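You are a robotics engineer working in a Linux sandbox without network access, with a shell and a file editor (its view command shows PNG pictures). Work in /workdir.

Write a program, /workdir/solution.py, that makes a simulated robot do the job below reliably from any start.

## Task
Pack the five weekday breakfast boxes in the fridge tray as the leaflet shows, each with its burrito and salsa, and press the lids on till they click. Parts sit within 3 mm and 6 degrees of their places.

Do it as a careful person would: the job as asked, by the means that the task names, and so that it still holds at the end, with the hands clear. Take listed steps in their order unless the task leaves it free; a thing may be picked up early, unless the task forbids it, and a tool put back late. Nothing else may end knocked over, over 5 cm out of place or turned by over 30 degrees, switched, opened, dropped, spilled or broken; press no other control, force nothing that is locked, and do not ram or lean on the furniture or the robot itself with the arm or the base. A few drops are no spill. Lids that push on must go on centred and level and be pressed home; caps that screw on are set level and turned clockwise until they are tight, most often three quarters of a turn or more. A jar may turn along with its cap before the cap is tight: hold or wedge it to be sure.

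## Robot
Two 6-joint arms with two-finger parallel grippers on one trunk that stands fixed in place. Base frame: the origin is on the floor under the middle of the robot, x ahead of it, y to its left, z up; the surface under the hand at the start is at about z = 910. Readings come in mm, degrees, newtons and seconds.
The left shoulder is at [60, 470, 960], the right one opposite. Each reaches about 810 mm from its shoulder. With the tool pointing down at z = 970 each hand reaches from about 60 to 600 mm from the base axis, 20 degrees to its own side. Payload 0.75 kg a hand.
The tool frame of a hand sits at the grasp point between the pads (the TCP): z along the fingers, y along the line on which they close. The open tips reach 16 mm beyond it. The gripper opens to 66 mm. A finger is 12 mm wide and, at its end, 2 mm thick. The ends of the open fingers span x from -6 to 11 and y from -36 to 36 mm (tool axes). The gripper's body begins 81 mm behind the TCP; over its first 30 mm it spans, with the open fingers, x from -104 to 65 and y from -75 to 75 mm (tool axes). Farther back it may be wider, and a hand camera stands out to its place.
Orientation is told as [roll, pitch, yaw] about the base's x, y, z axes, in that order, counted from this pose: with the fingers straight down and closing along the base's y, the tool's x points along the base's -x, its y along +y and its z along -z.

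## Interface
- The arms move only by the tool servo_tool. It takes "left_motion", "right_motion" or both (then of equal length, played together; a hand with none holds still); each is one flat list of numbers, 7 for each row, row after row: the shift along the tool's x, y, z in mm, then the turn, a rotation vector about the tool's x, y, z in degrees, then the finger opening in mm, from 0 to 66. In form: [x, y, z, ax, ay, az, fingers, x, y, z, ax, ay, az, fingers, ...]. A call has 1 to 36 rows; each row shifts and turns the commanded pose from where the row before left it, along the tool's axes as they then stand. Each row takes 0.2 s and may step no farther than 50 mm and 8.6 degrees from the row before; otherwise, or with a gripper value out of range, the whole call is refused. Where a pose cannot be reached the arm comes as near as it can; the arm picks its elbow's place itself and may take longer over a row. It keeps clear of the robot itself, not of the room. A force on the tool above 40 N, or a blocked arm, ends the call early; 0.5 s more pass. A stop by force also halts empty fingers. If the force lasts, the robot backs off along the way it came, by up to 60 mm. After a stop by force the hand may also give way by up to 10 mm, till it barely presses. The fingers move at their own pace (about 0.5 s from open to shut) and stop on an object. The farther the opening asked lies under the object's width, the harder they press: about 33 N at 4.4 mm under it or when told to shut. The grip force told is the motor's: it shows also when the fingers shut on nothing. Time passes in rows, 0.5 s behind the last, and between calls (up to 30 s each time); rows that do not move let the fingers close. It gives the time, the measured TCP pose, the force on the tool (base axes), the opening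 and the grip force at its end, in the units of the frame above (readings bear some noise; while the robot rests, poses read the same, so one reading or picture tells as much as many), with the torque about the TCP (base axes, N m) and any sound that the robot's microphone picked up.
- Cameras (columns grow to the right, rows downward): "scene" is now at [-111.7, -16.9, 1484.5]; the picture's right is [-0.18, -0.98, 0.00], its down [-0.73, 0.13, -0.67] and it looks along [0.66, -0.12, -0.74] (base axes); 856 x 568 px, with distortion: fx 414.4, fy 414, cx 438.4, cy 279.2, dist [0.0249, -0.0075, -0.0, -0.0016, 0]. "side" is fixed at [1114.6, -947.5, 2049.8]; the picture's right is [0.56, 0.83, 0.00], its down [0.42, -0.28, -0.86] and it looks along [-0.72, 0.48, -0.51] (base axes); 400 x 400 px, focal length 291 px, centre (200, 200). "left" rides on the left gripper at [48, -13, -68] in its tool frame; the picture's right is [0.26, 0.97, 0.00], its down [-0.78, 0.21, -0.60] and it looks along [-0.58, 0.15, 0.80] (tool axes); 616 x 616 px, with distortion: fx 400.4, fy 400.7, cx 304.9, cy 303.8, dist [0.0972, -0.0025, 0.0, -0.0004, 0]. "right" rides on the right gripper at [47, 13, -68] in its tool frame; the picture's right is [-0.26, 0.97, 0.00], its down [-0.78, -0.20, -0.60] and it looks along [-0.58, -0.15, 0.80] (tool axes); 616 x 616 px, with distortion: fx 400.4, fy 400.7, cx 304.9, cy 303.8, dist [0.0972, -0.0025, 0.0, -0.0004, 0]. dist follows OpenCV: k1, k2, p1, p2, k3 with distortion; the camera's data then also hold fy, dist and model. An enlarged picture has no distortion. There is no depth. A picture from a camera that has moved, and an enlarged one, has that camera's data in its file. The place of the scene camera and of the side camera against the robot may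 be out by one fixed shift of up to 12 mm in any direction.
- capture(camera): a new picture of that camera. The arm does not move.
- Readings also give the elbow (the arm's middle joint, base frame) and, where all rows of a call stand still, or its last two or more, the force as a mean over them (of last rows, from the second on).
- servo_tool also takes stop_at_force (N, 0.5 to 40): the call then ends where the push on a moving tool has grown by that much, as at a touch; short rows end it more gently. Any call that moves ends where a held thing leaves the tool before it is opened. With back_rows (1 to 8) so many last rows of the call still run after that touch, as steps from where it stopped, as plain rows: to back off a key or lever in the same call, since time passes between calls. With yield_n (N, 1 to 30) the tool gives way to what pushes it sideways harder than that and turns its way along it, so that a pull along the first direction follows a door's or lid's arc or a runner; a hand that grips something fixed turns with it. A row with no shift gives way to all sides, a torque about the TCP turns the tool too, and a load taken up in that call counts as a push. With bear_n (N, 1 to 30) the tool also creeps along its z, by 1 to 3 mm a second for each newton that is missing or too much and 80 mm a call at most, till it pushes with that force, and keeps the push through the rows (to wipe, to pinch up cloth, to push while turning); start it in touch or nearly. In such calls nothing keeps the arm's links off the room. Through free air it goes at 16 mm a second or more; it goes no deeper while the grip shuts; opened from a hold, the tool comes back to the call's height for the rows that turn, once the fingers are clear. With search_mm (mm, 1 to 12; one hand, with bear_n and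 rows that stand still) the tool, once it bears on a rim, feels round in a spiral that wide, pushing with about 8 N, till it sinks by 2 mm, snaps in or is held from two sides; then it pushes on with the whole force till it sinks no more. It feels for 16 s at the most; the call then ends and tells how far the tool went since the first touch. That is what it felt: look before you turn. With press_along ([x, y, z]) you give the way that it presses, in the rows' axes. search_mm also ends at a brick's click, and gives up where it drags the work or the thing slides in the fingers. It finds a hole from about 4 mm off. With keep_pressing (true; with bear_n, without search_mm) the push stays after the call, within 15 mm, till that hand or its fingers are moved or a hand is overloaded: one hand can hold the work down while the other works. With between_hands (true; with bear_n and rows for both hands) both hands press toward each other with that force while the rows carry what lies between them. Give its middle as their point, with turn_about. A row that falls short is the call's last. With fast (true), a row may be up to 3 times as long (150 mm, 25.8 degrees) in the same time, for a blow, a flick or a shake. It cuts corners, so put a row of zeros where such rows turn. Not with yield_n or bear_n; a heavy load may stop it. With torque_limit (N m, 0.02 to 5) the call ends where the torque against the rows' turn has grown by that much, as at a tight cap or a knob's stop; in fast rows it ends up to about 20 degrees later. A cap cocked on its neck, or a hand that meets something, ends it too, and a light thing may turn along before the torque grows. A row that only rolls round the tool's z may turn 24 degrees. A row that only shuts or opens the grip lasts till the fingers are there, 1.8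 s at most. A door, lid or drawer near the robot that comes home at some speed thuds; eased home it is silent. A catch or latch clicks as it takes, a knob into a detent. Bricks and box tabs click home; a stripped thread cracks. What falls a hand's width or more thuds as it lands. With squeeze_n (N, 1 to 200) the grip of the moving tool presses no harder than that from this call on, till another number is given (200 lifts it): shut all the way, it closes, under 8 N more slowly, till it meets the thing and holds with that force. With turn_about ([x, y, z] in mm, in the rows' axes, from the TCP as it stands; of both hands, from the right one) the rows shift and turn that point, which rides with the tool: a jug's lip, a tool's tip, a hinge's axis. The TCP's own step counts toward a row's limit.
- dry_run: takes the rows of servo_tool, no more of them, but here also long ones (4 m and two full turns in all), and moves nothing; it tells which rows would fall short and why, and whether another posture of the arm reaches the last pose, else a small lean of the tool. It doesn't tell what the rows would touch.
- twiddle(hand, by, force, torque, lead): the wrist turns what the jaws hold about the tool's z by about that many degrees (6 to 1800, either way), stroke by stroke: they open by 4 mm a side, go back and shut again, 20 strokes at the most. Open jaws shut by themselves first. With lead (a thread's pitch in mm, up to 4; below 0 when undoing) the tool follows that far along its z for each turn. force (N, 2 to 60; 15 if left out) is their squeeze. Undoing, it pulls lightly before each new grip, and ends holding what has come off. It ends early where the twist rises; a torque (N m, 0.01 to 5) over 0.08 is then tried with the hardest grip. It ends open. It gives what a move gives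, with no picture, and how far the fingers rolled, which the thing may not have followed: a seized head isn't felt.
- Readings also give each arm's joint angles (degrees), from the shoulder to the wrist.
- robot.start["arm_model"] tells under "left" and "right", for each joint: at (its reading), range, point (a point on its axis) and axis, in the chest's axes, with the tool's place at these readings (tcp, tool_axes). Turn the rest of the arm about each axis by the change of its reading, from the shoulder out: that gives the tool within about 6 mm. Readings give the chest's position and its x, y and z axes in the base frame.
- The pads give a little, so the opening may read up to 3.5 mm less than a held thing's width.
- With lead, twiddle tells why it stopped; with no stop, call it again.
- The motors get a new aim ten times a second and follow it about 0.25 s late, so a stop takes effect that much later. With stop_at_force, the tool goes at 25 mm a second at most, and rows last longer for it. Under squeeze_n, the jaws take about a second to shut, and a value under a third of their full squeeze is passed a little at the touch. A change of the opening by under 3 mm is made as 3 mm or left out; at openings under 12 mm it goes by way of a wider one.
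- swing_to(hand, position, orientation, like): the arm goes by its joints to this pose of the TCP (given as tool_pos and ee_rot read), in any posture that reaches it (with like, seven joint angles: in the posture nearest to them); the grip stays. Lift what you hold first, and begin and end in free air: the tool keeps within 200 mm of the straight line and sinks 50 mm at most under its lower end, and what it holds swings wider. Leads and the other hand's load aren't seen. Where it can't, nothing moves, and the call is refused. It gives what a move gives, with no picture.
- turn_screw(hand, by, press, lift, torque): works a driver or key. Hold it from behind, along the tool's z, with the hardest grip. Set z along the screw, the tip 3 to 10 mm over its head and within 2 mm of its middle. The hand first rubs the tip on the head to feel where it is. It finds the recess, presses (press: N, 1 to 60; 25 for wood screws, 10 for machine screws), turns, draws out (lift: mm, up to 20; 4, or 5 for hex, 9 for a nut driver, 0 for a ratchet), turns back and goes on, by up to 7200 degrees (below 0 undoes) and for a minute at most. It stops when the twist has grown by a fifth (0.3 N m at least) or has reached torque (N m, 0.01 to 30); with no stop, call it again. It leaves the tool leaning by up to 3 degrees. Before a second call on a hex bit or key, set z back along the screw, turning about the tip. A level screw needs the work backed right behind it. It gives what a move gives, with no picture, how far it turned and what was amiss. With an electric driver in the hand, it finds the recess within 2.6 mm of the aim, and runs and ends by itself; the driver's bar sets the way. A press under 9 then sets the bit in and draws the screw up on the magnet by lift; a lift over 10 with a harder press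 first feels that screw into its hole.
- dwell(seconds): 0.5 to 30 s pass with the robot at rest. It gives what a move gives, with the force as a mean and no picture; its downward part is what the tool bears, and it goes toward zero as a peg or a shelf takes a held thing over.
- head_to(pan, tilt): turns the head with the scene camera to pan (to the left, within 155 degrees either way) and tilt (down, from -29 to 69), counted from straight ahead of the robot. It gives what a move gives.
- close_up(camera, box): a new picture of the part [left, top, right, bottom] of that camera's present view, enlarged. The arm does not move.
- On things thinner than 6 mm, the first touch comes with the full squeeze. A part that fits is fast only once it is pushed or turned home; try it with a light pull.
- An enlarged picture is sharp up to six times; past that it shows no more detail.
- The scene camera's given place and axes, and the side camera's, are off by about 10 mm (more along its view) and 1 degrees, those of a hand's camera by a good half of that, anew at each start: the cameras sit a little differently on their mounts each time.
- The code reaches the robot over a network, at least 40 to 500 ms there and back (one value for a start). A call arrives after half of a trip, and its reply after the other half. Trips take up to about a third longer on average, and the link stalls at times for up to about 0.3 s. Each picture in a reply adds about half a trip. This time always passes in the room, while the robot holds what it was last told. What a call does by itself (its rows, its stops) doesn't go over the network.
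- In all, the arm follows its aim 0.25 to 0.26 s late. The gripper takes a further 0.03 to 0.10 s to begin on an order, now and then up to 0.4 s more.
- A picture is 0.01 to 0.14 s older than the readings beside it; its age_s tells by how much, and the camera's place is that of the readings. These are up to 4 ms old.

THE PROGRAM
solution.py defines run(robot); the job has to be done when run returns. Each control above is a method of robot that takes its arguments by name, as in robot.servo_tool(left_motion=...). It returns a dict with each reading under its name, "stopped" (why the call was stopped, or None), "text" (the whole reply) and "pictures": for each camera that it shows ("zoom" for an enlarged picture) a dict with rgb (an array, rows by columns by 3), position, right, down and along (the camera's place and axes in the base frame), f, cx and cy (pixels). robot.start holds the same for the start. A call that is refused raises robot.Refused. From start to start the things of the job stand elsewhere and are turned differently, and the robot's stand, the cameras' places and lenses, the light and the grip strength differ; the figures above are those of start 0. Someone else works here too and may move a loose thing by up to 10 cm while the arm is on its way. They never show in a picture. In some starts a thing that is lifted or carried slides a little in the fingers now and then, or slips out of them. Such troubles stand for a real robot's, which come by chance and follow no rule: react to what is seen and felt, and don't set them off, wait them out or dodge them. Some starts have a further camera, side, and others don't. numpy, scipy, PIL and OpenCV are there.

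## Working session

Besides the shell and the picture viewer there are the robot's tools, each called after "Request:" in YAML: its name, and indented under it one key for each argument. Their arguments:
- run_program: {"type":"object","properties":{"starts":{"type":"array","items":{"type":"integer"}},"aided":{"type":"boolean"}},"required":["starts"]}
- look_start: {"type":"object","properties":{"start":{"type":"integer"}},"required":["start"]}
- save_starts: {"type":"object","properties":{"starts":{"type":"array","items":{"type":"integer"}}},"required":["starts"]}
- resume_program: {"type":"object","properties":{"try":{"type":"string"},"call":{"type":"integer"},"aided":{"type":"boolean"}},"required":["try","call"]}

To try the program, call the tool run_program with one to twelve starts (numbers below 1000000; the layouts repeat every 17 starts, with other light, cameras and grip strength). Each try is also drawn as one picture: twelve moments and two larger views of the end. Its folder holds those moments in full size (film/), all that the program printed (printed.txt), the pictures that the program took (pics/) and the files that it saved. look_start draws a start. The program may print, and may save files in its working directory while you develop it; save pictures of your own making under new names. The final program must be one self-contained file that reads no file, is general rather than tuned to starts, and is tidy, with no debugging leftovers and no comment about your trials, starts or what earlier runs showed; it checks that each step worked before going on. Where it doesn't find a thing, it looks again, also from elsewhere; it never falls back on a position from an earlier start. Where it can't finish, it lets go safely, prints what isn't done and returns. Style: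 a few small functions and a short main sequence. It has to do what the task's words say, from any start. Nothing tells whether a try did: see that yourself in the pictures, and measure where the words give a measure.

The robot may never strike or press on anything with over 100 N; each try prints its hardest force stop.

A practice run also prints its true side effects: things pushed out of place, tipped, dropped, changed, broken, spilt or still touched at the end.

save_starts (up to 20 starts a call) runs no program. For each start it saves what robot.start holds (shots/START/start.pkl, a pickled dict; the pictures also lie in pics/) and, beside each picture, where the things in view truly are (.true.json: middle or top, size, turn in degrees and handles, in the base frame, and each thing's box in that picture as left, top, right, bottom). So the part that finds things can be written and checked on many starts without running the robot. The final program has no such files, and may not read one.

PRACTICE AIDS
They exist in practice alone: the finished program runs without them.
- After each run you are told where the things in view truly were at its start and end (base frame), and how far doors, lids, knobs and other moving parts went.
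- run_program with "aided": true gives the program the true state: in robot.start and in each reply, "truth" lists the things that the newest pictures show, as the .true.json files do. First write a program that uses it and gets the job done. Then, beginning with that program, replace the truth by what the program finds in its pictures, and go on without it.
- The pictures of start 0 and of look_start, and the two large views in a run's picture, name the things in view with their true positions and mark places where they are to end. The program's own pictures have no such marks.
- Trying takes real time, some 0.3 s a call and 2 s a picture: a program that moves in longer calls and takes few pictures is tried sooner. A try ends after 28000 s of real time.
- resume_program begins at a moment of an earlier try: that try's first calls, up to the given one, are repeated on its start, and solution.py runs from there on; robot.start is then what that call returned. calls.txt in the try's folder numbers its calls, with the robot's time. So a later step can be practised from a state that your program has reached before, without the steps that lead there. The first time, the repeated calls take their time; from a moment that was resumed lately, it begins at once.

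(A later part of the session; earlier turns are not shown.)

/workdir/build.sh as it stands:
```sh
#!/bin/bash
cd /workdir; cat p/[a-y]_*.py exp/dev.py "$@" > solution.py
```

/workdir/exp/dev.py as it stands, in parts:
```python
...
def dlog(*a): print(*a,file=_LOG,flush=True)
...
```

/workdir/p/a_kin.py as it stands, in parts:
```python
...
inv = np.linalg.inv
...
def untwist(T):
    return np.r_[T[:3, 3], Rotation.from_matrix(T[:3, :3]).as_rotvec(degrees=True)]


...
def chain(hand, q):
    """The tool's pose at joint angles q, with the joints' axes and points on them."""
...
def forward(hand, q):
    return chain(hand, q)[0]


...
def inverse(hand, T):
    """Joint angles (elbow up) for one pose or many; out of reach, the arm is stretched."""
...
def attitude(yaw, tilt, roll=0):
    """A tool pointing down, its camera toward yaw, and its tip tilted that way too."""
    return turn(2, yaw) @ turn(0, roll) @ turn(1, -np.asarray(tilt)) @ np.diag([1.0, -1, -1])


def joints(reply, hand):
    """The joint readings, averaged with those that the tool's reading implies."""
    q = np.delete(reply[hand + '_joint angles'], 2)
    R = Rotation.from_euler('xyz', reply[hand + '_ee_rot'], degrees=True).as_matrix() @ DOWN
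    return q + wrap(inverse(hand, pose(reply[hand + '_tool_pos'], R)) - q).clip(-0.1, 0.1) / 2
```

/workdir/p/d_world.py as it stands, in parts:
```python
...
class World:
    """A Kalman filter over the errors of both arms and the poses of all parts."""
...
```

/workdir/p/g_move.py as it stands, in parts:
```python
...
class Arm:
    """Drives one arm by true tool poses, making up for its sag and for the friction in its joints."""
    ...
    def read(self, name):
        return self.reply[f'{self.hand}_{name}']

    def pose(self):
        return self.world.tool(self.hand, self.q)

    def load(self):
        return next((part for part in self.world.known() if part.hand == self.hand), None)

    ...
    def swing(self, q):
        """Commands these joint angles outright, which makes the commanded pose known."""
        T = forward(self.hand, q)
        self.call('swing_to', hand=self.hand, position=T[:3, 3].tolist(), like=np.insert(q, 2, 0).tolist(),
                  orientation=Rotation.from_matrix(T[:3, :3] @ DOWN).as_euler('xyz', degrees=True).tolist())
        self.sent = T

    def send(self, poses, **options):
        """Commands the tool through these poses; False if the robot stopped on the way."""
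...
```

Request:
run_program:
  starts: [17]

```text
start 17: the program ran to its end; ended at 222 s after 180 calls; force stops 0; side effects: none; picture: runs/010_start17/film.png
truly, at the start (base frame, mm): fridge tray middle [546.0, -74.0, 918.0], turned -90.0 degrees; breakfast box middle [434.0, 292.0, 926.0], turned -178.0 degrees; red-taped burrito middle [359.0, 158.0, 931.0], turned -98.0 degrees; salsa cup middle [329.0, -268.0, 930.0], turned 153.0 degrees; breakfast box middle [620.0, 261.0, 926.0], turned 177.0 degrees; green-taped burrito middle [371.0, -130.0, 931.0], turned -91.0 degrees; salsa cup middle [367.0, -193.0, 930.0], turned -77.0 degrees; breakfast box middle [734.0, 276.0, 926.0], turned 9.0 degrees; red-taped burrito middle [352.0, 0.0, 931.0], turned -92.0 degrees; salsa cup middle [402.0, -268.0, 930.0], turned -170.0 degrees; breakfast box middle [337.0, 303.0, 926.0], turned 171.0 degrees; green-taped burrito middle [362.0, 75.0, 931.0], turned -95.0 degrees; salsa cup middle [286.0, -386.0, 930.0], turned 150.0 degrees; breakfast box middle [520.0, 285.0, 926.0], turned 179.0 degrees; red-taped burrito middle [364.0, -71.0, 931.0], turned -89.0 degrees; salsa cup middle [403.0, -345.0, 930.0], turned 102.0 degrees
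truly, at the end (base frame, mm): fridge tray middle [546.0, -74.0, 918.0], turned -90.0 degrees; breakfast box middle [434.0, 292.0, 926.0], turned -178.0 degrees; red-taped burrito middle [359.0, 158.0, 931.0], turned -98.0 degrees; salsa cup middle [329.0, -268.0, 930.0], turned 153.0 degrees; breakfast box middle [620.0, 261.0, 926.0], turned 177.0 degrees; green-taped burrito middle [371.0, -130.0, 931.0], turned -91.0 degrees; salsa cup middle [367.0, -193.0, 930.0], turned -77.0 degrees; breakfast box middle [734.0, 276.0, 926.0], turned 9.0 degrees; red-taped burrito middle [352.0, 0.0, 931.0], turned -92.0 degrees; salsa cup middle [402.0, -268.0, 930.0], turned -170.0 degrees; breakfast box middle [337.0, 303.0, 926.0], turned 171.0 degrees; green-taped burrito middle [362.0, 75.0, 931.0], turned -95.0 degrees; salsa cup middle [286.0, -386.0, 930.0], turned 150.0 degrees; breakfast box middle [520.0, 285.0, 926.0], turned 179.0 degrees; red-taped burrito middle [364.0, -71.0, 931.0], turned -89.0 degrees; salsa cup middle [403.0, -345.0, 930.0], turned 102.0 degrees
```

```bash
cd /workdir; cat runs/010_start17/log.txt; cat > exp/t7.py <<'E'
exec(open('/workdir/exp/base.py').read())
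D=pickle.load(open('runs/010_start17/steps.pkl','rb'))
for K in (0,1):
  last=None;lq=None
  for k,kind,q,r in D:
    if k!=K: continue
    m=joints(r,'right')
    if last is not None and (kind!='dwell' or abs(m-last).max()>.02): print(kind[0],'dc',q-lq,'dm',m-last,'e',m-q)
    last=m;lq=q
  print()
E
python3 exp/t7.py
```

```text
[  30.26   -8.58  114.58  -13.83   46.41 -152.64] 376.1377890486503
[  45.39   32.7    61.44  -22.35   48.96 -145.47] 548.8804978463734
[  65.11   24.51   72.1   -23.47   55.92 -136.39] 522.6796162361933
s dc [ 0.03  0.5  -0.03  0.06  0.25  0.12] dm [ 0.02 -0.    0.11 -0.13  0.01  0.05] e [ 0.09  0.63  0.4  -0.21 -0.15  0.23]
d dc [0. 0. 0. 0. 0. 0.] dm [-0.   -0.06  0.1  -0.   -0.02  0.  ] e [ 0.09  0.57  0.5  -0.21 -0.17  0.23]
s dc [ 0.    0.12 -1.    0.    0.06  0.06] dm [-0.02 -0.01 -0.6   0.03  0.32 -0.05] e [ 0.07  0.44  0.9  -0.18  0.09  0.12]
s dc [0.5  1.   0.   0.5  0.06 0.12] dm [ 0.45  0.59 -0.14  0.48  0.13  0.05] e [ 0.02  0.03  0.76 -0.2   0.16  0.05]
s dc [ 0.12 -0.5  -0.06  0.25 -0.5   1.  ] dm [ 0.01 -0.   -0.07  0.47 -0.32  0.5 ] e [-0.08  0.52  0.75  0.02  0.34 -0.44]
d dc [0. 0. 0. 0. 0. 0.] dm [ 0.06 -0.01  0.    0.03 -0.05 -0.01] e [-0.03  0.51  0.75  0.05  0.28 -0.46]
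s dc [-0.03 -0.25 -0.5  -0.03 -0.06  0.5 ] dm [-0.    0.   -0.21 -0.03 -0.14  0.74] e [ 0.    0.76  1.04  0.04  0.2  -0.21]
s dc [-0.5  -0.5  -1.    0.03 -0.12  0.5 ] dm [-0.09  0.   -1.2  -0.2  -0.02  0.98] e [ 0.41  1.26  0.84 -0.19  0.3   0.27]
s dc [ 0.25  0.03 -1.    0.   -0.5   0.25] dm [-0.1  -0.06 -1.1   0.05 -0.35  0.07] e [ 0.06  1.18  0.74 -0.14  0.45  0.09]
d dc [0. 0. 0. 0. 0. 0.] dm [ 0.01 -0.03 -0.07  0.01 -0.03 -0.01] e [ 0.07  1.15  0.66 -0.13  0.42  0.08]
s dc [ 1.    1.   -1.   -0.03  0.    0.12] dm [ 0.89  0.01 -1.3   0.28  0.14 -0.01] e [-0.04  0.16  0.36  0.18  0.56 -0.05]
s dc [ 1.    0.5  -0.12  1.    0.    0.25] dm [ 1.11  0.28  0.    0.4  -0.35  0.71] e [ 0.07 -0.06  0.48 -0.42  0.21  0.41]
s dc [-0.12  0.03  0.03  0.06  0.5   0.06] dm [-0.01  0.22 -0.    0.08  0.1   0.13] e [ 0.18  0.14  0.45 -0.4  -0.19  0.48]
d dc [0. 0. 0. 0. 0. 0.] dm [-0.02 -0.01  0.    0.05 -0.03 -0.07] e [ 0.16  0.13  0.45 -0.36 -0.23  0.41]
s dc [-0.25  0.    0.06 -0.25  0.5   0.06] dm [-0.44  0.09 -0.01  0.21  0.47 -0.5 ] e [-0.03  0.22  0.39  0.1  -0.25 -0.15]
s dc [-0.03 -0.06  1.   -0.12  1.    0.03] dm [-0.11  0.12  0.4  -0.07  1.11 -0.31] e [-0.12  0.39 -0.22  0.15 -0.15 -0.5 ]
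s dc [-0.03  0.25  0.5   0.    0.    0.06] dm [ 0.01  0.19  0.71 -0.11  0.11  0.48] e [-0.08  0.34 -0.01  0.04 -0.04 -0.08]
d dc [0. 0. 0. 0. 0. 0.] dm [-0.02  0.01  0.    0.04  0.01 -0.03] e [-0.09  0.35 -0.01  0.08 -0.04 -0.11]
s dc [-0.25  0.06  0.03  0.12  0.25  0.06] dm [ 0.01  0.09  0.08 -0.1   0.39  0.34] e [ 0.17  0.38  0.04 -0.14  0.1   0.17]
s dc [ 0.   -1.    1.    0.5   0.03  0.5 ] dm [-0.01 -0.03  1.02  0.07 -0.01  0.41] e [ 0.16  1.35  0.06 -0.57  0.06  0.09]
s dc [ 0.   -0.12  0.12  0.03  0.03  0.  ] dm [-0.01 -0.2   0.3   0.03 -0.05  0.12] e [ 0.15  1.27  0.24 -0.57 -0.02  0.2 ]
d dc [0. 0. 0. 0. 0. 0.] dm [-0.02 -0.1  -0.03  0.21  0.06 -0.  ] e [ 0.13  1.18  0.22 -0.36  0.04  0.2 ]
s dc [ 0.   -1.    0.12  0.06  0.5   0.06] dm [ 0.02 -0.9   0.13  0.39  0.55 -0.23] e [ 0.15  1.27  0.22 -0.02  0.09 -0.1 ]
s dc [ 0.    0.5   0.25 -0.06  1.   -1.  ] dm [-0.    0.    0.3  -0.03  0.46 -0.69] e [ 0.15  0.77  0.27  0.   -0.46  0.22]
s dc [ 1.    0.03  0.   -1.    0.25 -0.5 ] dm [ 0.69  0.    0.08 -0.72  0.67 -0.6 ] e [-0.16  0.74  0.35  0.28 -0.04  0.12]
d dc [0. 0. 0. 0. 0. 0.] dm [ 0.02  0.    0.01 -0.17  0.02 -0.02] e [-0.14  0.74  0.36  0.11 -0.01  0.1 ]
s dc [ 0.03  0.12  0.25 -1.    0.5   0.03] dm [ 0.05 -0.06  0.02 -0.77  0.34 -0.21] e [-0.12  0.57  0.12  0.34 -0.17 -0.15]
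s dc [ 0.12  1.   -0.06 -0.03 -0.03  0.5 ] dm [ 0.03  0.51 -0.03 -0.04  0.22  0.  ] e [-0.21  0.07  0.16  0.32  0.08 -0.64]
s dc [ 0.    0.12 -0.12 -0.06 -1.   -0.12] dm [ 0.23  0.29  0.03 -0.59 -0.92  0.85] e [ 0.02  0.24  0.3  -0.21  0.16  0.33]
d dc [0. 0. 0. 0. 0. 0.] dm [ 0.04  0.    0.    0.03 -0.02  0.01] e [ 0.07  0.24  0.3  -0.18  0.14  0.34]
s dc [-0.06 -1.   -0.03 -0.5   0.   -0.25] dm [-0.    0.01  0.05 -0.2  -0.05 -0.27] e [0.13 1.25 0.39 0.12 0.09 0.32]
s dc [-0.12 -0.5   0.    0.12 -0.5  -0.25] dm [-0.01 -0.42  0.01 -0.27 -0.5  -0.2 ] e [ 0.24  1.33  0.4  -0.27  0.09  0.37]
s dc [ 0.5   0.03 -0.25  0.12  0.5  -0.03] dm [ 0.05 -0.1  -0.01  0.39  0.03 -0.38] e [-0.21  1.2   0.64  0.   -0.38  0.02]
d dc [0. 0. 0. 0. 0. 0.] dm [ 0.01 -0.02  0.02  0.01 -0.02  0.03] e [-0.2   1.17  0.66  0.02 -0.4   0.06]
s dc [ 0.25  0.12  0.06 -0.12 -1.    1.  ] dm [ 0.29  0.01 -0.11  0.05 -0.19  0.56] e [-0.16  1.06  0.49  0.19  0.42 -0.39]
s dc [ 0.    0.    0.25 -0.06 -0.03  0.  ] dm [ 0.1  -0.05  0.01 -0.43 -0.46  0.54] e [-0.06  1.01  0.25 -0.18 -0.01  0.15]
s dc [ 0.12  0.25  0.   -0.25  0.12  0.  ] dm [ 0.01  0.   -0.   -0.09  0.02 -0.2 ] e [-0.17  0.76  0.25 -0.02 -0.11 -0.05]
s dc [ 0.03  0.03 -0.06 -0.06  0.    0.12] dm [0. 0. 0. 0. 0. 0.] e [-0.19  0.73  0.32  0.03 -0.12 -0.16]
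s dc [ 0.12  1.    0.5  -0.5   0.5  -0.06] dm [ 0.36  0.29  0.59 -0.41  0.2   0.39] e [ 0.05  0.02  0.41  0.13 -0.42  0.29]
s dc [-1.    1.    0.   -0.25  1.    0.  ] dm [-0.99  1.2  -0.01 -0.03  1.15 -0.57] e [ 0.07  0.22  0.4   0.35 -0.27 -0.28]
d dc [0. 0. 0. 0. 0. 0.] dm [-0.02  0.06  0.    0.    0.07 -0.02] e [ 0.05  0.27  0.4   0.35 -0.2  -0.3 ]
s dc [ 0.25  0.5  -1.   -0.5   0.12 -1.  ] dm [ 0.21  0.62 -0.69 -0.83  0.38 -0.65] e [0.   0.39 0.71 0.02 0.06 0.04]
s dc [ 0.06  0.25  1.    1.    0.   -0.06] dm [ 0.19 -0.01  0.62  0.58 -0.1   0.38] e [ 0.13  0.13  0.33 -0.39 -0.04  0.48]
s dc [ 0.5  -0.12 -0.06  0.06 -0.5  -0.25] dm [ 0.52  0.1   0.    0.3  -0.2  -0.22] e [ 0.16  0.35  0.39 -0.15  0.26  0.51]
d dc [0. 0. 0. 0. 0. 0.] dm [-0.    0.    0.06  0.02 -0.07 -0.06] e [ 0.15  0.35  0.45 -0.13  0.18  0.45]
s dc [ 0.25 -0.25 -0.06 -0.03 -0.12 -0.06] dm [ 0.08 -0.01 -0.06  0.02  0.   -0.32] e [-0.01  0.59  0.45 -0.08  0.3   0.19]
s dc [ 1.    0.   -0.25  1.    0.    0.  ] dm [ 0.92  0.01 -0.21  1.1  -0.01 -0.39] e [-0.1   0.61  0.49  0.02  0.29 -0.2 ]
s dc [ 0.12  0.03 -0.5  -0.25 -0.06 -0.5 ] dm [ 0.19 -0.01 -0.39 -0.23 -0.02 -0.28] e [-0.02  0.56  0.6   0.05  0.33  0.03]
d dc [0. 0. 0. 0. 0. 0.] dm [-0.    0.   -0.02  0.01  0.02 -0.01] e [-0.02  0.56  0.59  0.05  0.35  0.02]
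s dc [ 0.06  0.5  -0.5  -0.03  0.03 -0.25] dm [ 0.1   0.13 -0.39 -0.07 -0.03  0.04] e [0.02 0.2  0.69 0.01 0.29 0.3 ]
s dc [-1.   -0.03 -0.06 -0.5   1.   -0.03] dm [-0.69  0.07 -0.09 -0.51  0.52 -0.38] e [ 0.33  0.29  0.66  0.   -0.19 -0.05]
s dc [-0.12 -0.25 -0.5   0.12  0.03  0.  ] dm [-0.5   0.   -0.6   0.29  0.47 -0.34] e [-0.05  0.54  0.56  0.17  0.25 -0.39]
d dc [0. 0. 0. 0. 0. 0.] dm [ 0.01 -0.    0.   -0.03 -0.08  0.03] e [-0.04  0.54  0.56  0.14  0.17 -0.36]
s dc [-0.12  0.03 -0.06  0.12  0.03 -0.12] dm [ 0.    0.    0.    0.    0.02 -0.  ] e [ 0.08  0.51  0.62  0.02  0.16 -0.25]
s dc [ 0.    0.06 -1.    0.    0.03 -1.  ] dm [-0.01  0.01 -0.92  0.01  0.12 -0.56] e [0.06 0.46 0.71 0.03 0.25 0.19]
s dc [-0.12  0.03 -0.25 -0.12  0.5  -0.06] dm [-0.09 -0.   -0.32  0.02  0.21 -0.37] e [ 0.09  0.43  0.64  0.17 -0.03 -0.12]
d dc [0. 0. 0. 0. 0. 0.] dm [ 0.01 -0.01 -0.06 -0.03  0.02  0.02] e [ 0.1   0.42  0.57  0.14 -0.01 -0.09]
s dc [-0.5   1.    1.   -0.06  0.25 -0.06] dm [-0.4   0.52  0.78 -0.48  0.02  0.11] e [ 0.19 -0.06  0.36 -0.28 -0.24  0.07]

s dc [0.5  0.25 1.   0.03 0.03 0.25] dm [ 0.18  0.29  0.58  0.03 -0.41  0.12] e [-0.28  0.5   0.29  0.02 -0.08 -0.13]
d dc [0. 0. 0. 0. 0. 0.] dm [ 0.08  0.13 -0.08  0.02  0.18 -0.03] e [-0.19  0.63  0.21  0.04  0.09 -0.17]
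s dc [-1.    0.03  0.25  0.25  0.06  0.  ] dm [-0.79  0.11 -0.01  0.27  0.2   0.18] e [ 0.02  0.71 -0.05  0.06  0.23  0.02]
s dc [ 0.06 -0.25  0.12  0.12  0.12 -0.06] dm [-0.02  0.01  0.01  0.05  0.02 -0.04] e [-0.06  0.97 -0.17 -0.01  0.14  0.04]
s dc [ 0.5  -0.03  0.03  0.03  1.   -0.06] dm [ 0.23 -0.01  0.16  0.36  0.8  -0.53] e [-0.33  1.   -0.04  0.32 -0.07 -0.44]
d dc [0. 0. 0. 0. 0. 0.] dm [ 0.   -0.    0.01  0.03  0.03 -0.02] e [-0.33  0.99 -0.02  0.35 -0.03 -0.45]
s dc [0.03 0.   0.   0.06 0.12 0.  ] dm [ 0.16 -0.    0.23  0.01 -0.02 -0.01] e [-0.2   0.99  0.21  0.3  -0.18 -0.46]
s dc [ 1.   -1.   -0.25  0.5   0.5   0.03] dm [ 1.12 -0.01 -0.3   0.21  1.08  0.18] e [-0.08  1.98  0.16  0.01  0.41 -0.31]
s dc [-0.06 -0.12  0.06  1.    0.25  0.  ] dm [ 0.03 -0.01 -0.    0.75  0.03  0.26] e [ 0.01  2.09  0.09 -0.23  0.19 -0.04]
d dc [0. 0. 0. 0. 0. 0.] dm [-0.01 -0.06  0.04  0.24  0.01 -0.02] e [ 0.    2.02  0.14  0.01  0.19 -0.07]
s dc [ 1.   -0.25  0.5   1.    0.    0.5 ] dm [ 0.98 -0.05  0.06  0.95 -0.06  0.32] e [-0.02  2.22 -0.3  -0.04  0.14 -0.24]
s dc [ 0.25 -1.    0.25  1.    0.12  1.  ] dm [ 0.08 -0.9   0.57  1.08  0.03  0.65] e [-0.19  2.33  0.02  0.04  0.05 -0.59]
s dc [-0.03  0.    0.12  0.06  0.25  0.5 ] dm [-0.   -0.1   0.13  0.15 -0.06  0.98] e [-0.16  2.22  0.03  0.13 -0.26 -0.11]
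d dc [0. 0. 0. 0. 0. 0.] dm [ 0.01 -0.    0.1  -0.04  0.02  0.07] e [-0.15  2.22  0.13  0.1  -0.24 -0.04]
s dc [0.12 0.03 0.   0.12 0.5  0.5 ] dm [ 0.02 -0.08  0.18  0.26  0.28  0.1 ] e [-0.26  2.12  0.31  0.23 -0.46 -0.44]
s dc [1.   0.   0.   0.03 0.06 0.5 ] dm [ 1.18 -0.12  0.2  -0.24  0.16  0.87] e [-0.08  1.99  0.5  -0.04 -0.36 -0.07]
s dc [-0.06  0.06 -1.    0.06  0.03 -0.5 ] dm [-0.   -0.1  -0.48  0.02  0.29 -0.27] e [-0.02  1.83  1.03 -0.08 -0.1   0.16]
d dc [0. 0. 0. 0. 0. 0.] dm [ 0.01 -0.06 -0.04 -0.02 -0.09 -0.  ] e [-0.01  1.78  0.99 -0.1  -0.18  0.15]
s dc [-0.03  0.12 -0.06  0.12  0.03 -1.  ] dm [ 0.   -0.01 -0.21  0.16  0.23 -0.9 ] e [ 0.02  1.64  0.84 -0.06  0.02  0.26]
s dc [ 0.03  0.06 -0.5   0.25  0.   -0.06] dm [-0.01 -0.03 -0.55  0.1   0.15 -0.14] e [-0.01  1.55  0.79 -0.2   0.17  0.18]
s dc [ 0.25  1.    0.5   0.    0.06 -0.5 ] dm [ 0.2   0.03  0.05  0.01 -0.15 -0.56] e [-0.06  0.58  0.34 -0.2  -0.04  0.12]
d dc [0. 0. 0. 0. 0. 0.] dm [ 0.   -0.01  0.11  0.02 -0.05 -0.03] e [-0.06  0.57  0.45 -0.18 -0.09  0.09]
s dc [ 0.12  0.5   0.03  0.12  1.   -0.03] dm [0.11 0.11 0.13 0.17 0.6  0.11] e [-0.08  0.18  0.55 -0.12 -0.49  0.22]
s dc [-0.5   0.25  0.06 -0.06  0.5  -0.03] dm [-0.19  0.39  0.11  0.01  0.88 -0.02] e [ 0.23  0.31  0.6  -0.06 -0.11  0.23]
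s dc [ 0.25 -0.12 -0.06  0.   -0.12 -0.12] dm [-0.02  0.09  0.    0.04  0.03 -0.09] e [-0.04  0.52  0.66 -0.02  0.04  0.27]
d dc [0. 0. 0. 0. 0. 0.] dm [ 0.01  0.03 -0.04 -0.    0.02  0.  ] e [-0.03  0.55  0.62 -0.02  0.06  0.27]
s dc [ 1.   -0.12  0.06  1.   -0.25 -0.03] dm [ 0.91  0.01  0.06  1.08 -0.48 -0.37] e [-0.12  0.68  0.62  0.06 -0.17 -0.07]
s dc [ 0.03 -1.    1.    1.    0.   -0.25] dm [ 0.18 -0.04  0.98  0.44 -0.18  0.27] e [ 0.04  1.64  0.6  -0.5  -0.36  0.44]
s dc [ 0.03 -0.06  0.5   0.12 -0.03 -0.03] dm [-0.01 -0.07  0.47  0.41  0.04 -0.34] e [-0.01  1.64  0.57 -0.21 -0.28  0.13]
d dc [0. 0. 0. 0. 0. 0.] dm [ 0.   -0.03  0.13  0.08 -0.1   0.02] e [-0.01  1.61  0.7  -0.13 -0.38  0.15]
s dc [ 0.06 -0.03  1.    0.   -0.5  -0.5 ] dm [ 0.01 -0.08  0.7  -0.01 -0.2  -0.31] e [-0.06  1.56  0.4  -0.14 -0.09  0.35]
s dc [ 0.5   0.06 -0.03 -0.12  0.12 -1.  ] dm [ 0.41 -0.01 -0.1  -0.    0.48 -1.28] e [-0.15  1.48  0.33 -0.03  0.28  0.07]
s dc [ 0.    0.   -0.25 -0.12  0.06  0.5 ] dm [ 0.11 -0.   -0.1  -0.01  0.07  0.19] e [-0.04  1.48  0.48  0.09  0.29 -0.24]
d dc [0. 0. 0. 0. 0. 0.] dm [ 0.    0.    0.    0.01  0.04 -0.01] e [-0.04  1.49  0.48  0.1   0.33 -0.25]
s dc [ 0.25 -0.03  0.06 -0.25 -1.   -0.5 ] dm [ 0.22  0.02 -0.14 -0.09 -0.95 -0.18] e [-0.07  1.54  0.28  0.25  0.38  0.07]
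s dc [-0.25 -0.03  0.12 -0.12 -0.5   0.  ] dm [-0.01 -0.02 -0.   -0.07 -0.51 -0.15] e [ 0.17  1.55  0.15  0.3   0.37 -0.09]
s dc [-0.25 -0.06  0.5   0.   -0.25 -0.12] dm [-0.33 -0.02  0.54 -0.06 -0.7   0.03] e [ 0.09  1.59  0.19  0.25 -0.08  0.06]
d dc [0. 0. 0. 0. 0. 0.] dm [-0.04  0.01 -0.04 -0.03  0.25 -0.34] e [ 0.05  1.61  0.15  0.21  0.17 -0.27]
s dc [-0.03 -0.12  0.03 -0.5   0.    0.03] dm [-0.04 -0.06 -0.03 -0.11 -0.04 -0.05] e [ 0.04  1.67  0.09  0.6   0.13 -0.35]
s dc [ 0.   -0.03 -0.12 -0.5  -1.    0.5 ] dm [-0.   -0.05  0.08 -0.66 -0.76  0.33] e [ 0.04  1.65  0.29  0.44  0.37 -0.52]
s dc [ 0.06  0.   -0.06 -0.12 -0.5   0.06] dm [-0.01  0.02 -0.08 -0.14 -0.35  0.13] e [-0.04  1.67  0.27  0.42  0.52 -0.45]
d dc [0. 0. 0. 0. 0. 0.] dm [ 0.02 -0.01 -0.06 -0.07 -0.    0.09] e [-0.02  1.66  0.21  0.34  0.52 -0.36]
s dc [ 0.5  -1.   -1.   -0.12 -1.    0.5 ] dm [ 0.3  -0.51 -0.28 -0.32 -1.22  0.43] e [-0.22  2.15  0.93  0.14  0.3  -0.44]
s dc [ 0.25 -0.03 -1.   -0.5  -0.25  0.25] dm [ 0.49 -0.06 -1.41 -0.7  -0.09  0.89] e [ 0.02  2.12  0.51 -0.06  0.47  0.21]
s dc [ 0.03  1.   -1.   -1.   -0.12  0.  ] dm [-0.01 -0.01 -0.79 -0.9  -0.34  0.08] e [-0.02  1.12  0.73  0.04  0.25  0.29]
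d dc [0. 0. 0. 0. 0. 0.] dm [ 0.01 -0.   -0.01 -0.01 -0.02  0.  ] e [-0.01  1.11  0.72  0.04  0.22  0.29]
s dc [1.   0.06 0.25 0.06 1.   0.5 ] dm [ 0.92 -0.02  0.02 -0.2   0.27  0.35] e [-0.09  1.03  0.49 -0.23 -0.51  0.14]
s dc [ 0.03  0.    1.    1.    0.12 -1.  ] dm [ 0.09 -0.    0.48  1.08  0.61 -0.98] e [-0.03  1.03 -0.03 -0.15 -0.02  0.16]
s dc [ 0.5   0.    0.06  0.    1.   -0.5 ] dm [ 0.39 -0.02  0.33  0.06  0.87 -0.6 ] e [-0.14  1.01  0.24 -0.08 -0.15  0.06]
d dc [0. 0. 0. 0. 0. 0.] dm [ 0.01  0.    0.    0.02 -0.04 -0.04] e [-0.13  1.01  0.24 -0.06 -0.19  0.02]
s dc [0.03 0.   0.5  0.12 0.06 0.  ] dm [0.2  0.03 0.23 0.21 0.67 0.23] e [ 0.04  1.04 -0.03  0.03  0.42  0.25]
s dc [ 0.06  0.    0.5  -0.25  0.5  -0.5 ] dm [ 0.01 -0.03  0.56 -0.3  -0.11 -0.44] e [-0.01  1.01  0.03 -0.01 -0.19  0.31]
s dc [-0.03 -0.25  0.03 -1.    0.03  0.  ] dm [ 0.02  0.    0.25 -0.72  0.21 -0.46] e [ 0.04  1.26  0.25  0.27 -0.01 -0.14]
d dc [0. 0. 0. 0. 0. 0.] dm [ 0.   -0.08  0.06 -0.02 -0.03  0.03] e [ 0.04  1.19  0.31  0.25 -0.04 -0.11]
s dc [-0.03  0.12  0.06 -1.    0.12  0.  ] dm [-0.02  0.02 -0.01 -0.84  0.31 -0.06] e [ 0.05  1.09  0.24  0.41  0.15 -0.17]
s dc [0.03 1.   0.25 1.   0.   0.  ] dm [ 0.01  0.55  0.01  0.44 -0.03 -0.1 ] e [ 0.03  0.64 -0.   -0.15  0.12 -0.27]
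s dc [-0.25  0.06  0.03  0.06  1.   -0.03] dm [-0.01  0.21  0.14 -0.05  0.65  0.52] e [ 0.26  0.79  0.1  -0.26 -0.23  0.28]
d dc [0. 0. 0. 0. 0. 0.] dm [-0.01 -0.01  0.06  0.01 -0.03 -0.06] e [ 0.25  0.78  0.16 -0.25 -0.26  0.23]
s dc [-0.12  0.03  0.    0.06  0.06 -0.5 ] dm [-0.18  0.    0.    0.24  0.07 -0.41] e [ 0.19  0.75  0.17 -0.06 -0.25  0.32]
```

```bash
cd /workdir; cat > exp/t7.py <<'E'
exec(open('/workdir/exp/base.py').read())
D=pickle.load(open('runs/010_start17/steps.pkl','rb')); h='right'
print(D[3][3]['text']); print(D[2][3]['text'])
for K in (0,1,2):
  E=[];TAU=[];DC=[];X=[];lq=None
  for k,kind,q,r in D:
    if k!=K or kind=='swing': lq=q; continue
    m=joints(r,h); T,ax,pts=chain(h,m); F=np.array(r[h+'_ft_force']); M=np.array(r[h+'_moment'])
    if kind=='step':
      TAU.append([a@(np.cross((T[:3,3]-p)/1000,F)+M) for a,p in zip(ax,pts)]); E.append(m-q); DC.append(q-lq); X.append(untwist(inv(forward(h,q))@T))
    lq=q
  E,TAU,DC,X=map(np.array,(E,TAU,DC,X))
  print('sdE',E.std(0),'sdX',X.std(0),'sdTau',TAU.std(0))
  for j in range(6):
    A=np.c_[TAU[:,j],np.ones(len(E))]; c=np.linalg.lstsq(A,E[:,j],rcond=None)[0]; r=E[:,j]-A@c
    print(j,c,'res %.2f'%r.std(),'ac %.2f'%np.corrcoef(E[1:,j],E[:-1,j])[0,1], 'corr dc',np.array([np.corrcoef(E[:,j],DC[:,i])[0,1] for i in range(6)]),'corr E',np.corrcoef(E.T)[j])
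E
python3 exp/t7.py
```

```text
t: 6.7
left_tool_pos: [396.7, 470.7, 1116.1]
left_ee_rot: [0.0, 0.8, 0.0]
left_ft_force: [0.4, -0.1, 1.1]
left_moment: [-0.01, 0.09, 0.02]
left_opening: 66.0
left_grip_force: 0.1
left_joint angles: [-0.2, -2.9, 0.0, 82.7, 0.0, 101.0, -0.2]
left_elbow: [103.9, 469.9, 1262.8]
right_tool_pos: [419.7, -300.1, 1002.4]
right_ee_rot: [0.5, 28.7, -170.0]
right_ft_force: [-2.2, -1.5, -0.8]
right_moment: [0.16, -0.1, 0.04]
right_opening: 66.0
right_grip_force: 0.1
right_joint angles: [30.4, -7.5, 0.0, 114.4, -14.0, 46.8, -152.3]
right_elbow: [77.1, -460.1, 1265.0]
right joints allow a turn about the tool's z of: [320.0, -20.0]
chest position: [-0.0, -0.0, 960.1]
chest axes: [[1.0, 0.0, 0.0], [0.0, 1.0, 0.0], [0.0, 0.0, 1.0]]
t: 5.8
left_tool_pos: [396.7, 470.7, 1116.2]
left_ee_rot: [0.0, 0.8, 0.0]
left_ft_force: [1.6, 1.2, 0.7]
left_mean force: [1.02, -0.1, 1.29]
left_moment: [-0.02, 0.13, 0.0]
left_opening: 66.0
left_grip_force: 0.2
left_joint angles: [-0.2, -2.9, 0.0, 82.7, 0.0, 101.0, -0.2]
left_elbow: [103.9, 469.9, 1262.8]
right_tool_pos: [418.4, -300.6, 999.2]
right_ee_rot: [0.6, 28.5, -169.9]
right_ft_force: [2.9, 0.6, 1.0]
right_mean force: [3.07, 1.41, 1.15]
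right_moment: [0.04, 0.05, -0.04]
right_opening: 66.0
right_grip_force: 0.1
right_joint angles: [30.4, -7.5, 0.0, 115.0, -14.0, 46.5, -152.3]
right_elbow: [77.1, -460.1, 1265.0]
chest position: [-0.0, -0.0, 960.1]
chest axes: [[1.0, 0.0, 0.0], [0.0, 1.0, 0.0], [0.0, 0.0, 1.0]]
sdE [0.14 0.41 0.25 0.22 0.24 0.27] sdX [2.52 1.   2.8  0.27 0.54 0.23] sdTau [0.19 0.5  1.04 0.11 0.55 0.03]
0 [0.03 0.03] res 0.14 ac 0.24 corr dc [-0.48 -0.22 -0.    0.15  0.12 -0.13] corr E [ 1.    0.09  0.18 -0.54 -0.02  0.56]
1 [0.42 0.57] res 0.35 ac 0.61 corr dc [-0.02 -0.72 -0.09 -0.08 -0.21  0.11] corr E [ 0.09  1.    0.   -0.16  0.12  0.02]
2 [0.16 0.44] res 0.19 ac 0.71 corr dc [ 0.01  0.   -0.7   0.08 -0.22  0.02] corr E [ 0.18  0.    1.   -0.    0.35  0.08]
3 [ 0.62 -0.05] res 0.21 ac 0.30 corr dc [-0.01  0.21 -0.2  -0.57  0.24 -0.07] corr E [-0.54 -0.16 -0.    1.   -0.04 -0.63]
4 [0.26 0.06] res 0.19 ac 0.37 corr dc [ 0.38 -0.22 -0.54  0.29 -0.71  0.27] corr E [-0.02  0.12  0.35 -0.04  1.   -0.06]
5 [2.76 0.01] res 0.26 ac 0.15 corr dc [ 0.11 -0.06 -0.01  0.14 -0.13 -0.4 ] corr E [ 0.56  0.02  0.08 -0.63 -0.06  1.  ]
sdE [0.12 0.57 0.3  0.22 0.27 0.27] sdX [4.3  1.61 5.19 0.34 0.67 0.26] sdTau [0.44 0.77 1.1  0.11 0.78 0.03]
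0 [-0.03 -0.03] res 0.12 ac 0.35 corr dc [-0.53  0.15  0.01 -0.12 -0.08 -0.21] corr E [ 1.   -0.18 -0.02 -0.14  0.13  0.47]
1 [0.46 1.29] res 0.45 ac 0.82 corr dc [ 0.21 -0.54 -0.25  0.09 -0.34  0.34] corr E [-0.18  1.    0.03  0.15  0.25 -0.37]
2 [0.06 0.34] res 0.29 ac 0.67 corr dc [ 0.08  0.04 -0.49 -0.22 -0.2  -0.11] corr E [-0.02  0.03  1.   -0.23 -0.13  0.29]
3 [0.43 0.04] res 0.21 ac 0.58 corr dc [-0.1  -0.05 -0.22 -0.52 -0.34  0.24] corr E [-0.14  0.15 -0.23  1.    0.38 -0.66]
4 [0.18 0.09] res 0.23 ac 0.41 corr dc [-0.11 -0.1  -0.34 -0.19 -0.57  0.01] corr E [ 0.13  0.25 -0.13  0.38  1.   -0.26]
5 [ 0.02 -0.02] res 0.27 ac 0.51 corr dc [-0.22  0.26  0.16 -0.03  0.17 -0.58] corr E [ 0.47 -0.37  0.29 -0.66 -0.26  1.  ]
sdE [0.15 0.67 0.38 0.18 0.25 0.18] sdX [3.85 1.45 5.87 0.4  0.66 0.3 ] sdTau [0.39 0.69 1.1  0.12 0.78 0.03]
0 [-0.05 -0.01] res 0.15 ac 0.77 corr dc [-0.32  0.22  0.13  0.26 -0.11 -0.1 ] corr E [ 1.   -0.52 -0.07 -0.44 -0.06  0.48]
1 [0.67 0.99] res 0.49 ac 0.92 corr dc [-0.1  -0.71  0.05 -0.09 -0.1   0.06] corr E [-0.52  1.   -0.11  0.38  0.17 -0.5 ]
2 [0.17 0.41] res 0.33 ac 0.72 corr dc [-0.01  0.06 -0.5  -0.04  0.12 -0.01] corr E [-0.07 -0.11  1.   -0.07 -0.47  0.11]
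3 [0.63 0.14] res 0.17 ac 0.38 corr dc [ 0.08 -0.23 -0.03 -0.64 -0.1  -0.19] corr E [-0.44  0.38 -0.07  1.    0.23 -0.39]
4 [0.03 0.02] res 0.24 ac 0.25 corr dc [ 0.19 -0.19 -0.03 -0.   -0.6  -0.03] corr E [-0.06  0.17 -0.47  0.23  1.   -0.03]
5 [ 0.29 -0.09] res 0.18 ac 0.35 corr dc [-0.05  0.09 -0.14  0.03  0.13 -0.58] corr E [ 0.48 -0.5   0.11 -0.39 -0.03  1.  ]
```

```bash
cd /workdir; cat > exp/t8.py <<'E'
exec(open('/workdir/exp/base.py').read())
log,steps=pickle.load(open('runs/006_start2/log.pkl','rb'))
for d in log:
    if d['tag']=='finger': print(d['hand'],joints(d['r'],d['hand']),d['r'][d['hand']+'_opening'])
h='right'; lq=None
for T,r in steps:
    q=inverse(h,T); m=joints(r,h)
    if lq is not None: print(T[:3,3],'dc',q-lq,'dm',m-lm,'e',m-q, 'pos',forward(h,m)[:3,3]-T[:3,3])
    lq=q; lm=m
E
python3 exp/t8.py
```

```text
left [-22.01  -1.25 103.45  -0.13  78.35 -21.95] 65.9
left [-22.02  -1.25 103.45  -0.1   78.3  -21.96] 56.0
left [-22.02  -1.24 103.45  -0.    78.27 -22.02] 44.0
left [-22.1   -1.15 103.55   0.05  78.25 -22.11] 30.1
left [-22.06  -1.15 103.55  -0.12  78.25 -22.05] 15.0
left [-22.08  -1.15 103.55  -0.07  78.25 -22.07] 0.0
right [-7.3   6.77 85.75  0.21 88.1  -7.4 ] 65.9
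right [-7.3   6.85 85.75  0.21 88.06 -7.46] 56.0
right [-7.28  6.85 85.75  0.2  88.09 -7.48] 44.0
right [-7.28  6.85 85.75  0.2  88.07 -7.49] 30.1
right [-7.3   6.87 85.82 -0.1  88.11 -7.5 ] 15.0
right [-7.3   6.88 85.95 -0.09 87.75 -7.5 ] 0.0
[ 482. -100. 1020.] dc [-0.09  0.15 -0.25  0.04  0.05 -0.13] dm [-0.12  0.15 -0.26 -0.01 -0.01  0.01] e [ 0.14  0.41  0.88  0.21 -0.21 -0.05] pos [-2.59  0.2  -9.63]
[ 483. -100. 1020.] dc [-0.09  0.16 -0.25  0.04  0.06 -0.13] dm [-0.01  0.2  -0.23  0.01  0.09 -0.03] e [ 0.22  0.46  0.91  0.18 -0.18  0.05] pos [ -3.09   0.59 -10.23]
[ 484. -100. 1020.] dc [-0.09  0.16 -0.26  0.04  0.06 -0.13] dm [-0.1   0.33 -0.63  0.    0.24 -0.2 ] e [ 0.2   0.63  0.53  0.14  0.   -0.02] pos [-2.33  0.92 -9.74]
[ 482. -100. 1020.] dc [ 0.18 -0.31  0.51 -0.09 -0.11  0.26] dm [-0.07 -0.    0.    0.   -0.01 -0.02] e [-0.04  0.94  0.03  0.23  0.11 -0.29] pos [ 0.1   0.45 -9.74]
[ 480. -100. 1020.] dc [ 0.18 -0.31  0.5  -0.08 -0.11  0.26] dm [-0.   -0.    0.2  -0.02 -0.    0.18] e [-0.22  1.25 -0.27  0.29  0.21 -0.36] pos [  1.73  -0.09 -10.97]
[ 478. -100. 1020.] dc [ 0.18 -0.3   0.5  -0.08 -0.1   0.26] dm [ 0.3  -0.03  0.55 -0.09 -0.08  0.32] e [-0.1   1.52 -0.22  0.29  0.23 -0.3 ] pos [  0.91   0.8  -13.96]
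[ 476. -100. 1020.] dc [ 0.18 -0.3   0.49 -0.08 -0.1   0.26] dm [ 0.17  0.01  0.48 -0.08 -0.03  0.21] e [-0.1   1.84 -0.22  0.29  0.31 -0.35] pos [  1.     0.73 -16.98]
[ 474. -100. 1020.] dc [ 0.18 -0.3   0.48 -0.08 -0.1   0.26] dm [ 0.11 -0.01  0.62 -0.08 -0.22  0.27] e [-0.18  2.12 -0.09  0.29  0.19 -0.34] pos [  1.53   0.38 -20.4 ]
[ 472. -100. 1020.] dc [ 0.18 -0.3   0.48 -0.08 -0.09  0.26] dm [ 0.28 -0.4   0.7  -0.13 -0.12  0.36] e [-0.07  2.02  0.13  0.25  0.16 -0.23] pos [  0.47   0.47 -20.64]
[ 476. -100. 1020.] dc [-0.36  0.59 -0.96  0.17  0.19 -0.51] dm [-0.07  0.   -0.2  -0.01 -0.04 -0.3 ] e [ 0.21  1.42  0.89  0.07 -0.07 -0.01] pos [ -2.53   0.57 -19.35]
[ 480. -100. 1020.] dc [-0.36  0.61 -0.99  0.17  0.2  -0.51] dm [-0.39  0.   -1.    0.01  0.16 -0.51] e [ 0.18  0.82  0.88 -0.09 -0.11 -0.01] pos [ -2.14  -0.1  -13.25]
[ 484. -100. 1020.] dc [-0.35  0.62 -1.01  0.17  0.22 -0.51] dm [-0.31  0.13 -0.97  0.22  0.24 -0.46] e [ 0.22  0.33  0.92 -0.03 -0.09  0.05] pos [-2.91 -0.16 -8.96]
[ 480. -100. 1020.] dc [ 0.35 -0.62  1.01 -0.17 -0.22  0.51] dm [ 0.02  0.    0.01 -0.01 -0.01  0.21] e [-0.12  0.95 -0.07  0.13  0.13 -0.26] pos [ 0.98 -0.07 -9.06]
[ 480.  -99. 1020.] dc [ 0.08  0.18 -0.29 -0.01  0.13  0.03] dm [ 0.06 -0.01  0.02 -0.01 -0.01  0.02] e [-0.13  0.77  0.24  0.13 -0.02 -0.27] pos [ 0.56 -0.65 -9.11]
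[ 480.  -98. 1020.] dc [ 0.08  0.18 -0.29 -0.01  0.13  0.03] dm [ 0.02 -0.01  0.03 -0.01  0.04  0.02] e [-0.19  0.58  0.56  0.13 -0.11 -0.27] pos [ 0.32 -1.75 -9.21]
[ 480.  -97. 1020.] dc [ 0.08  0.18 -0.29 -0.01  0.14  0.02] dm [ 0.11  0.09 -0.14  0.02  0.17 -0.02] e [-0.16  0.49  0.71  0.16 -0.08 -0.31] pos [-0.36 -2.01 -9.38]
[ 480.  -96. 1020.] dc [ 0.08  0.18 -0.3  -0.01  0.14  0.02] dm [ 0.01  0.02 -0.11  0.    0.1  -0.01] e [-0.23  0.32  0.89  0.17 -0.12 -0.35] pos [-0.34 -2.93 -8.91]
[ 480.  -98. 1020.] dc [-0.15 -0.36  0.59  0.01 -0.27 -0.05] dm [-0.    0.02 -0.04  0.    0.01 -0.01] e [-0.08  0.7   0.27  0.15  0.16 -0.31] pos [-0.27 -0.86 -8.85]
[ 480. -100. 1020.] dc [-0.15 -0.36  0.58  0.01 -0.27 -0.05] dm [ 0.01 -0.01  0.16 -0.03 -0.1   0.01] e [ 0.08  1.04 -0.15  0.11  0.33 -0.25] pos [-0.41  1.04 -9.58]
[ 480. -102. 1020.] dc [-0.15 -0.35  0.57  0.02 -0.26 -0.05] dm [-0.02  0.03  0.63  0.02 -0.3  -0.  ] e [ 0.21  1.43 -0.09  0.12  0.3  -0.19] pos [ -1.11   2.19 -13.63]
[ 480. -104. 1020.] dc [-0.15 -0.35  0.57  0.02 -0.26 -0.06] dm [-0.28 -0.06  0.5  -0.   -0.28  0.02] e [ 0.09  1.72 -0.16  0.1   0.28 -0.11] pos [  0.09   1.61 -15.97]
[ 480. -106. 1020.] dc [-0.16 -0.35  0.56  0.02 -0.26 -0.06] dm [-0.1   0.    0.6  -0.02 -0.26  0.02] e [ 0.15  2.06 -0.12  0.06  0.28 -0.03] pos [ -0.11   2.07 -19.43]
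[ 480. -108. 1020.] dc [-0.16 -0.34  0.55  0.02 -0.26 -0.06] dm [-0.23 -0.29  0.6   0.03 -0.42 -0.1 ] e [ 0.07  2.12 -0.07  0.07  0.12 -0.07] pos [  0.53   1.9  -20.09]
[ 480. -104. 1020.] dc [ 0.31  0.69 -1.11 -0.03  0.51  0.12] dm [ 0.01 -0.01  0.   -0.    0.1  -0.04] e [-0.23  1.42  1.04  0.1  -0.3  -0.23] pos [  0.29  -2.3  -20.07]
[ 480. -100. 1020.] dc [ 0.31  0.7  -1.14 -0.03  0.53  0.11] dm [ 0.48  0.03 -1.26 -0.02  0.64  0.11] e [-0.06  0.75  0.92  0.12 -0.18 -0.24] pos [ -1.05  -1.39 -13.01]
[ 480.  -96. 1020.] dc [ 0.3   0.71 -1.17 -0.03  0.54  0.1 ] dm [ 0.23  0.29 -1.09  0.02  0.51  0.06] e [-0.13  0.33  1.    0.16 -0.22 -0.28] pos [-0.98 -2.2  -9.48]
[ 480. -100. 1020.] dc [-0.3  -0.71  1.17  0.03 -0.54 -0.1 ] dm [ 0.    0.03 -0.01 -0.   -0.09  0.01] e [ 0.18  1.07 -0.18  0.13  0.23 -0.17] pos [-0.8   2.11 -9.61]
[ 480. -100. 1022.] dc [ 0.   -0.01 -0.37  0.06  0.34 -0.16] dm [-0.03 -0.05  0.16 -0.01 -0.09  0.02] e [ 0.15  1.03  0.34  0.06 -0.2   0.01] pos [ -0.8    1.7  -12.03]
[ 480. -100. 1024.] dc [ 0.   -0.01 -0.37  0.05  0.35 -0.16] dm [ 0.01  0.    0.   -0.02  0.22 -0.18] e [ 0.16  1.04  0.72 -0.01 -0.33 -0.  ] pos [ -1.19   1.09 -14.22]
[ 480. -100. 1026.] dc [ 0.   -0.   -0.38  0.05  0.35 -0.16] dm [-0.01  0.05 -0.16  0.04  0.37 -0.12] e [ 0.14  1.09  0.93 -0.03 -0.31  0.04] pos [ -1.52   0.48 -16.06]
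[ 480. -100. 1028.] dc [ 0.   -0.   -0.38  0.05  0.35 -0.16] dm [ 0.01 -0.05 -0.24  0.05  0.35 -0.18] e [ 0.15  1.04  1.07 -0.03 -0.3   0.02] pos [ -1.85   0.2  -16.49]
[ 480. -100. 1024.] dc [ 0.    0.    0.76 -0.11 -0.7   0.32] dm [-0.02  0.   -0.02  0.05 -0.08 -0.01] e [ 0.14  1.04  0.29  0.13  0.31 -0.31] pos [ -1.65   0.47 -12.33]
[ 480. -100. 1020.] dc [ 0.    0.02  0.74 -0.11 -0.69  0.32] dm [-0.03  0.    0.32 -0.04 -0.74  0.3 ] e [ 0.11  1.02 -0.12  0.2   0.26 -0.33] pos [-0.71  1.46 -9.61]
[ 480. -100. 1016.] dc [ 0.    0.03  0.72 -0.11 -0.68  0.32] dm [-0.04  0.04  0.91 -0.06 -0.74  0.37] e [ 0.07  1.03  0.07  0.25  0.21 -0.28] pos [ -0.96   0.92 -10.92]
[ 480. -100. 1012.] dc [ 0.    0.04  0.7  -0.12 -0.68  0.32] dm [ 0.02 -0.03  0.59 -0.15 -0.68  0.44] e [ 0.09  0.96 -0.04  0.22  0.2  -0.17] pos [-0.86  1.21 -9.51]
[ 480. -100. 1008.] dc [ 0.    0.05  0.68 -0.12 -0.67  0.32] dm [-0.01 -0.01  0.69 -0.1  -0.59  0.28] e [ 0.09  0.9  -0.02  0.24  0.28 -0.21] pos [-1.11  0.84 -9.13]
[ 480. -100. 1004.] dc [ 0.    0.06  0.66 -0.12 -0.66  0.32] dm [ 0.   -0.    0.59 -0.08 -0.77  0.27] e [ 0.09  0.83 -0.1   0.28  0.17 -0.26] pos [-0.92  1.36 -8.01]
[ 480. -100. 1012.] dc [ 0.   -0.12 -1.34  0.25  1.33 -0.65] dm [-0.01  0.02 -0.09 -0.01  0.77 -0.26] e [ 0.08  0.97  1.16  0.03 -0.38  0.13] pos [ -1.96  -0.71 -16.33]
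[ 480. -100. 1020.] dc [ 0.   -0.07 -1.42  0.23  1.36 -0.64] dm [ 0.01 -0.01 -1.2   0.11  1.2  -0.64] e [ 0.08  1.03  1.37 -0.09 -0.54  0.14] pos [ -1.69  -0.76 -17.94]
[ 480. -100. 1028.] dc [ 0.   -0.02 -1.49  0.22  1.39 -0.65] dm [-0.   -0.01 -1.59  0.31  1.49 -0.7 ] e [ 0.08  1.04  1.27  0.   -0.43  0.08] pos [ -1.64  -0.4  -17.67]
[ 480. -100. 1020.] dc [ 0.    0.02  1.49 -0.22 -1.39  0.65] dm [ 0.    0.03  0.27 -0.03 -0.75  0.35] e [ 0.08  1.05  0.05  0.19  0.2  -0.22] pos [ -0.8    1.03 -10.93]
```

```bash
cd /workdir; cat > exp/e5.py <<'E'
def run(robot):
    world=World(); arm=Arm(robot,world,'right'); rng=np.random.default_rng(1); h='right'
    T=pose((420,-300,1010),attitude(10,30)); q=inverse(h,T); arm.swing(q); L=[q,arm.q]
    def go(T,tag):
        arm.send([T]); q=inverse(h,T); dlog(tag,'dc',q-L[0],'dm',arm.q-L[1],'e',arm.q-q); L[:]=q,arm.q
    for i in range(5): go(T,'0')
    for d in [1]*4+[-1]*6: T=pose([0,d,0])@T; go(T,'y')
    for j in (5,0,2,3):
        for d in [.2]*5+[-.2]*6:
            T=forward(h,inverse(h,T)+d*np.eye(6)[j]); go(T,'j%d'%j)
    sg=np.ones(6)
    for i in range(12):
        sg=np.where(rng.random(6)<.25,-sg,sg); T=forward(h,inverse(h,T)+sg*rng.choice([0,.03,.06,.12,.25,.5,1],6)); go(T,'r')
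E
./build.sh exp/e5.py
```

```text
(no output)
```

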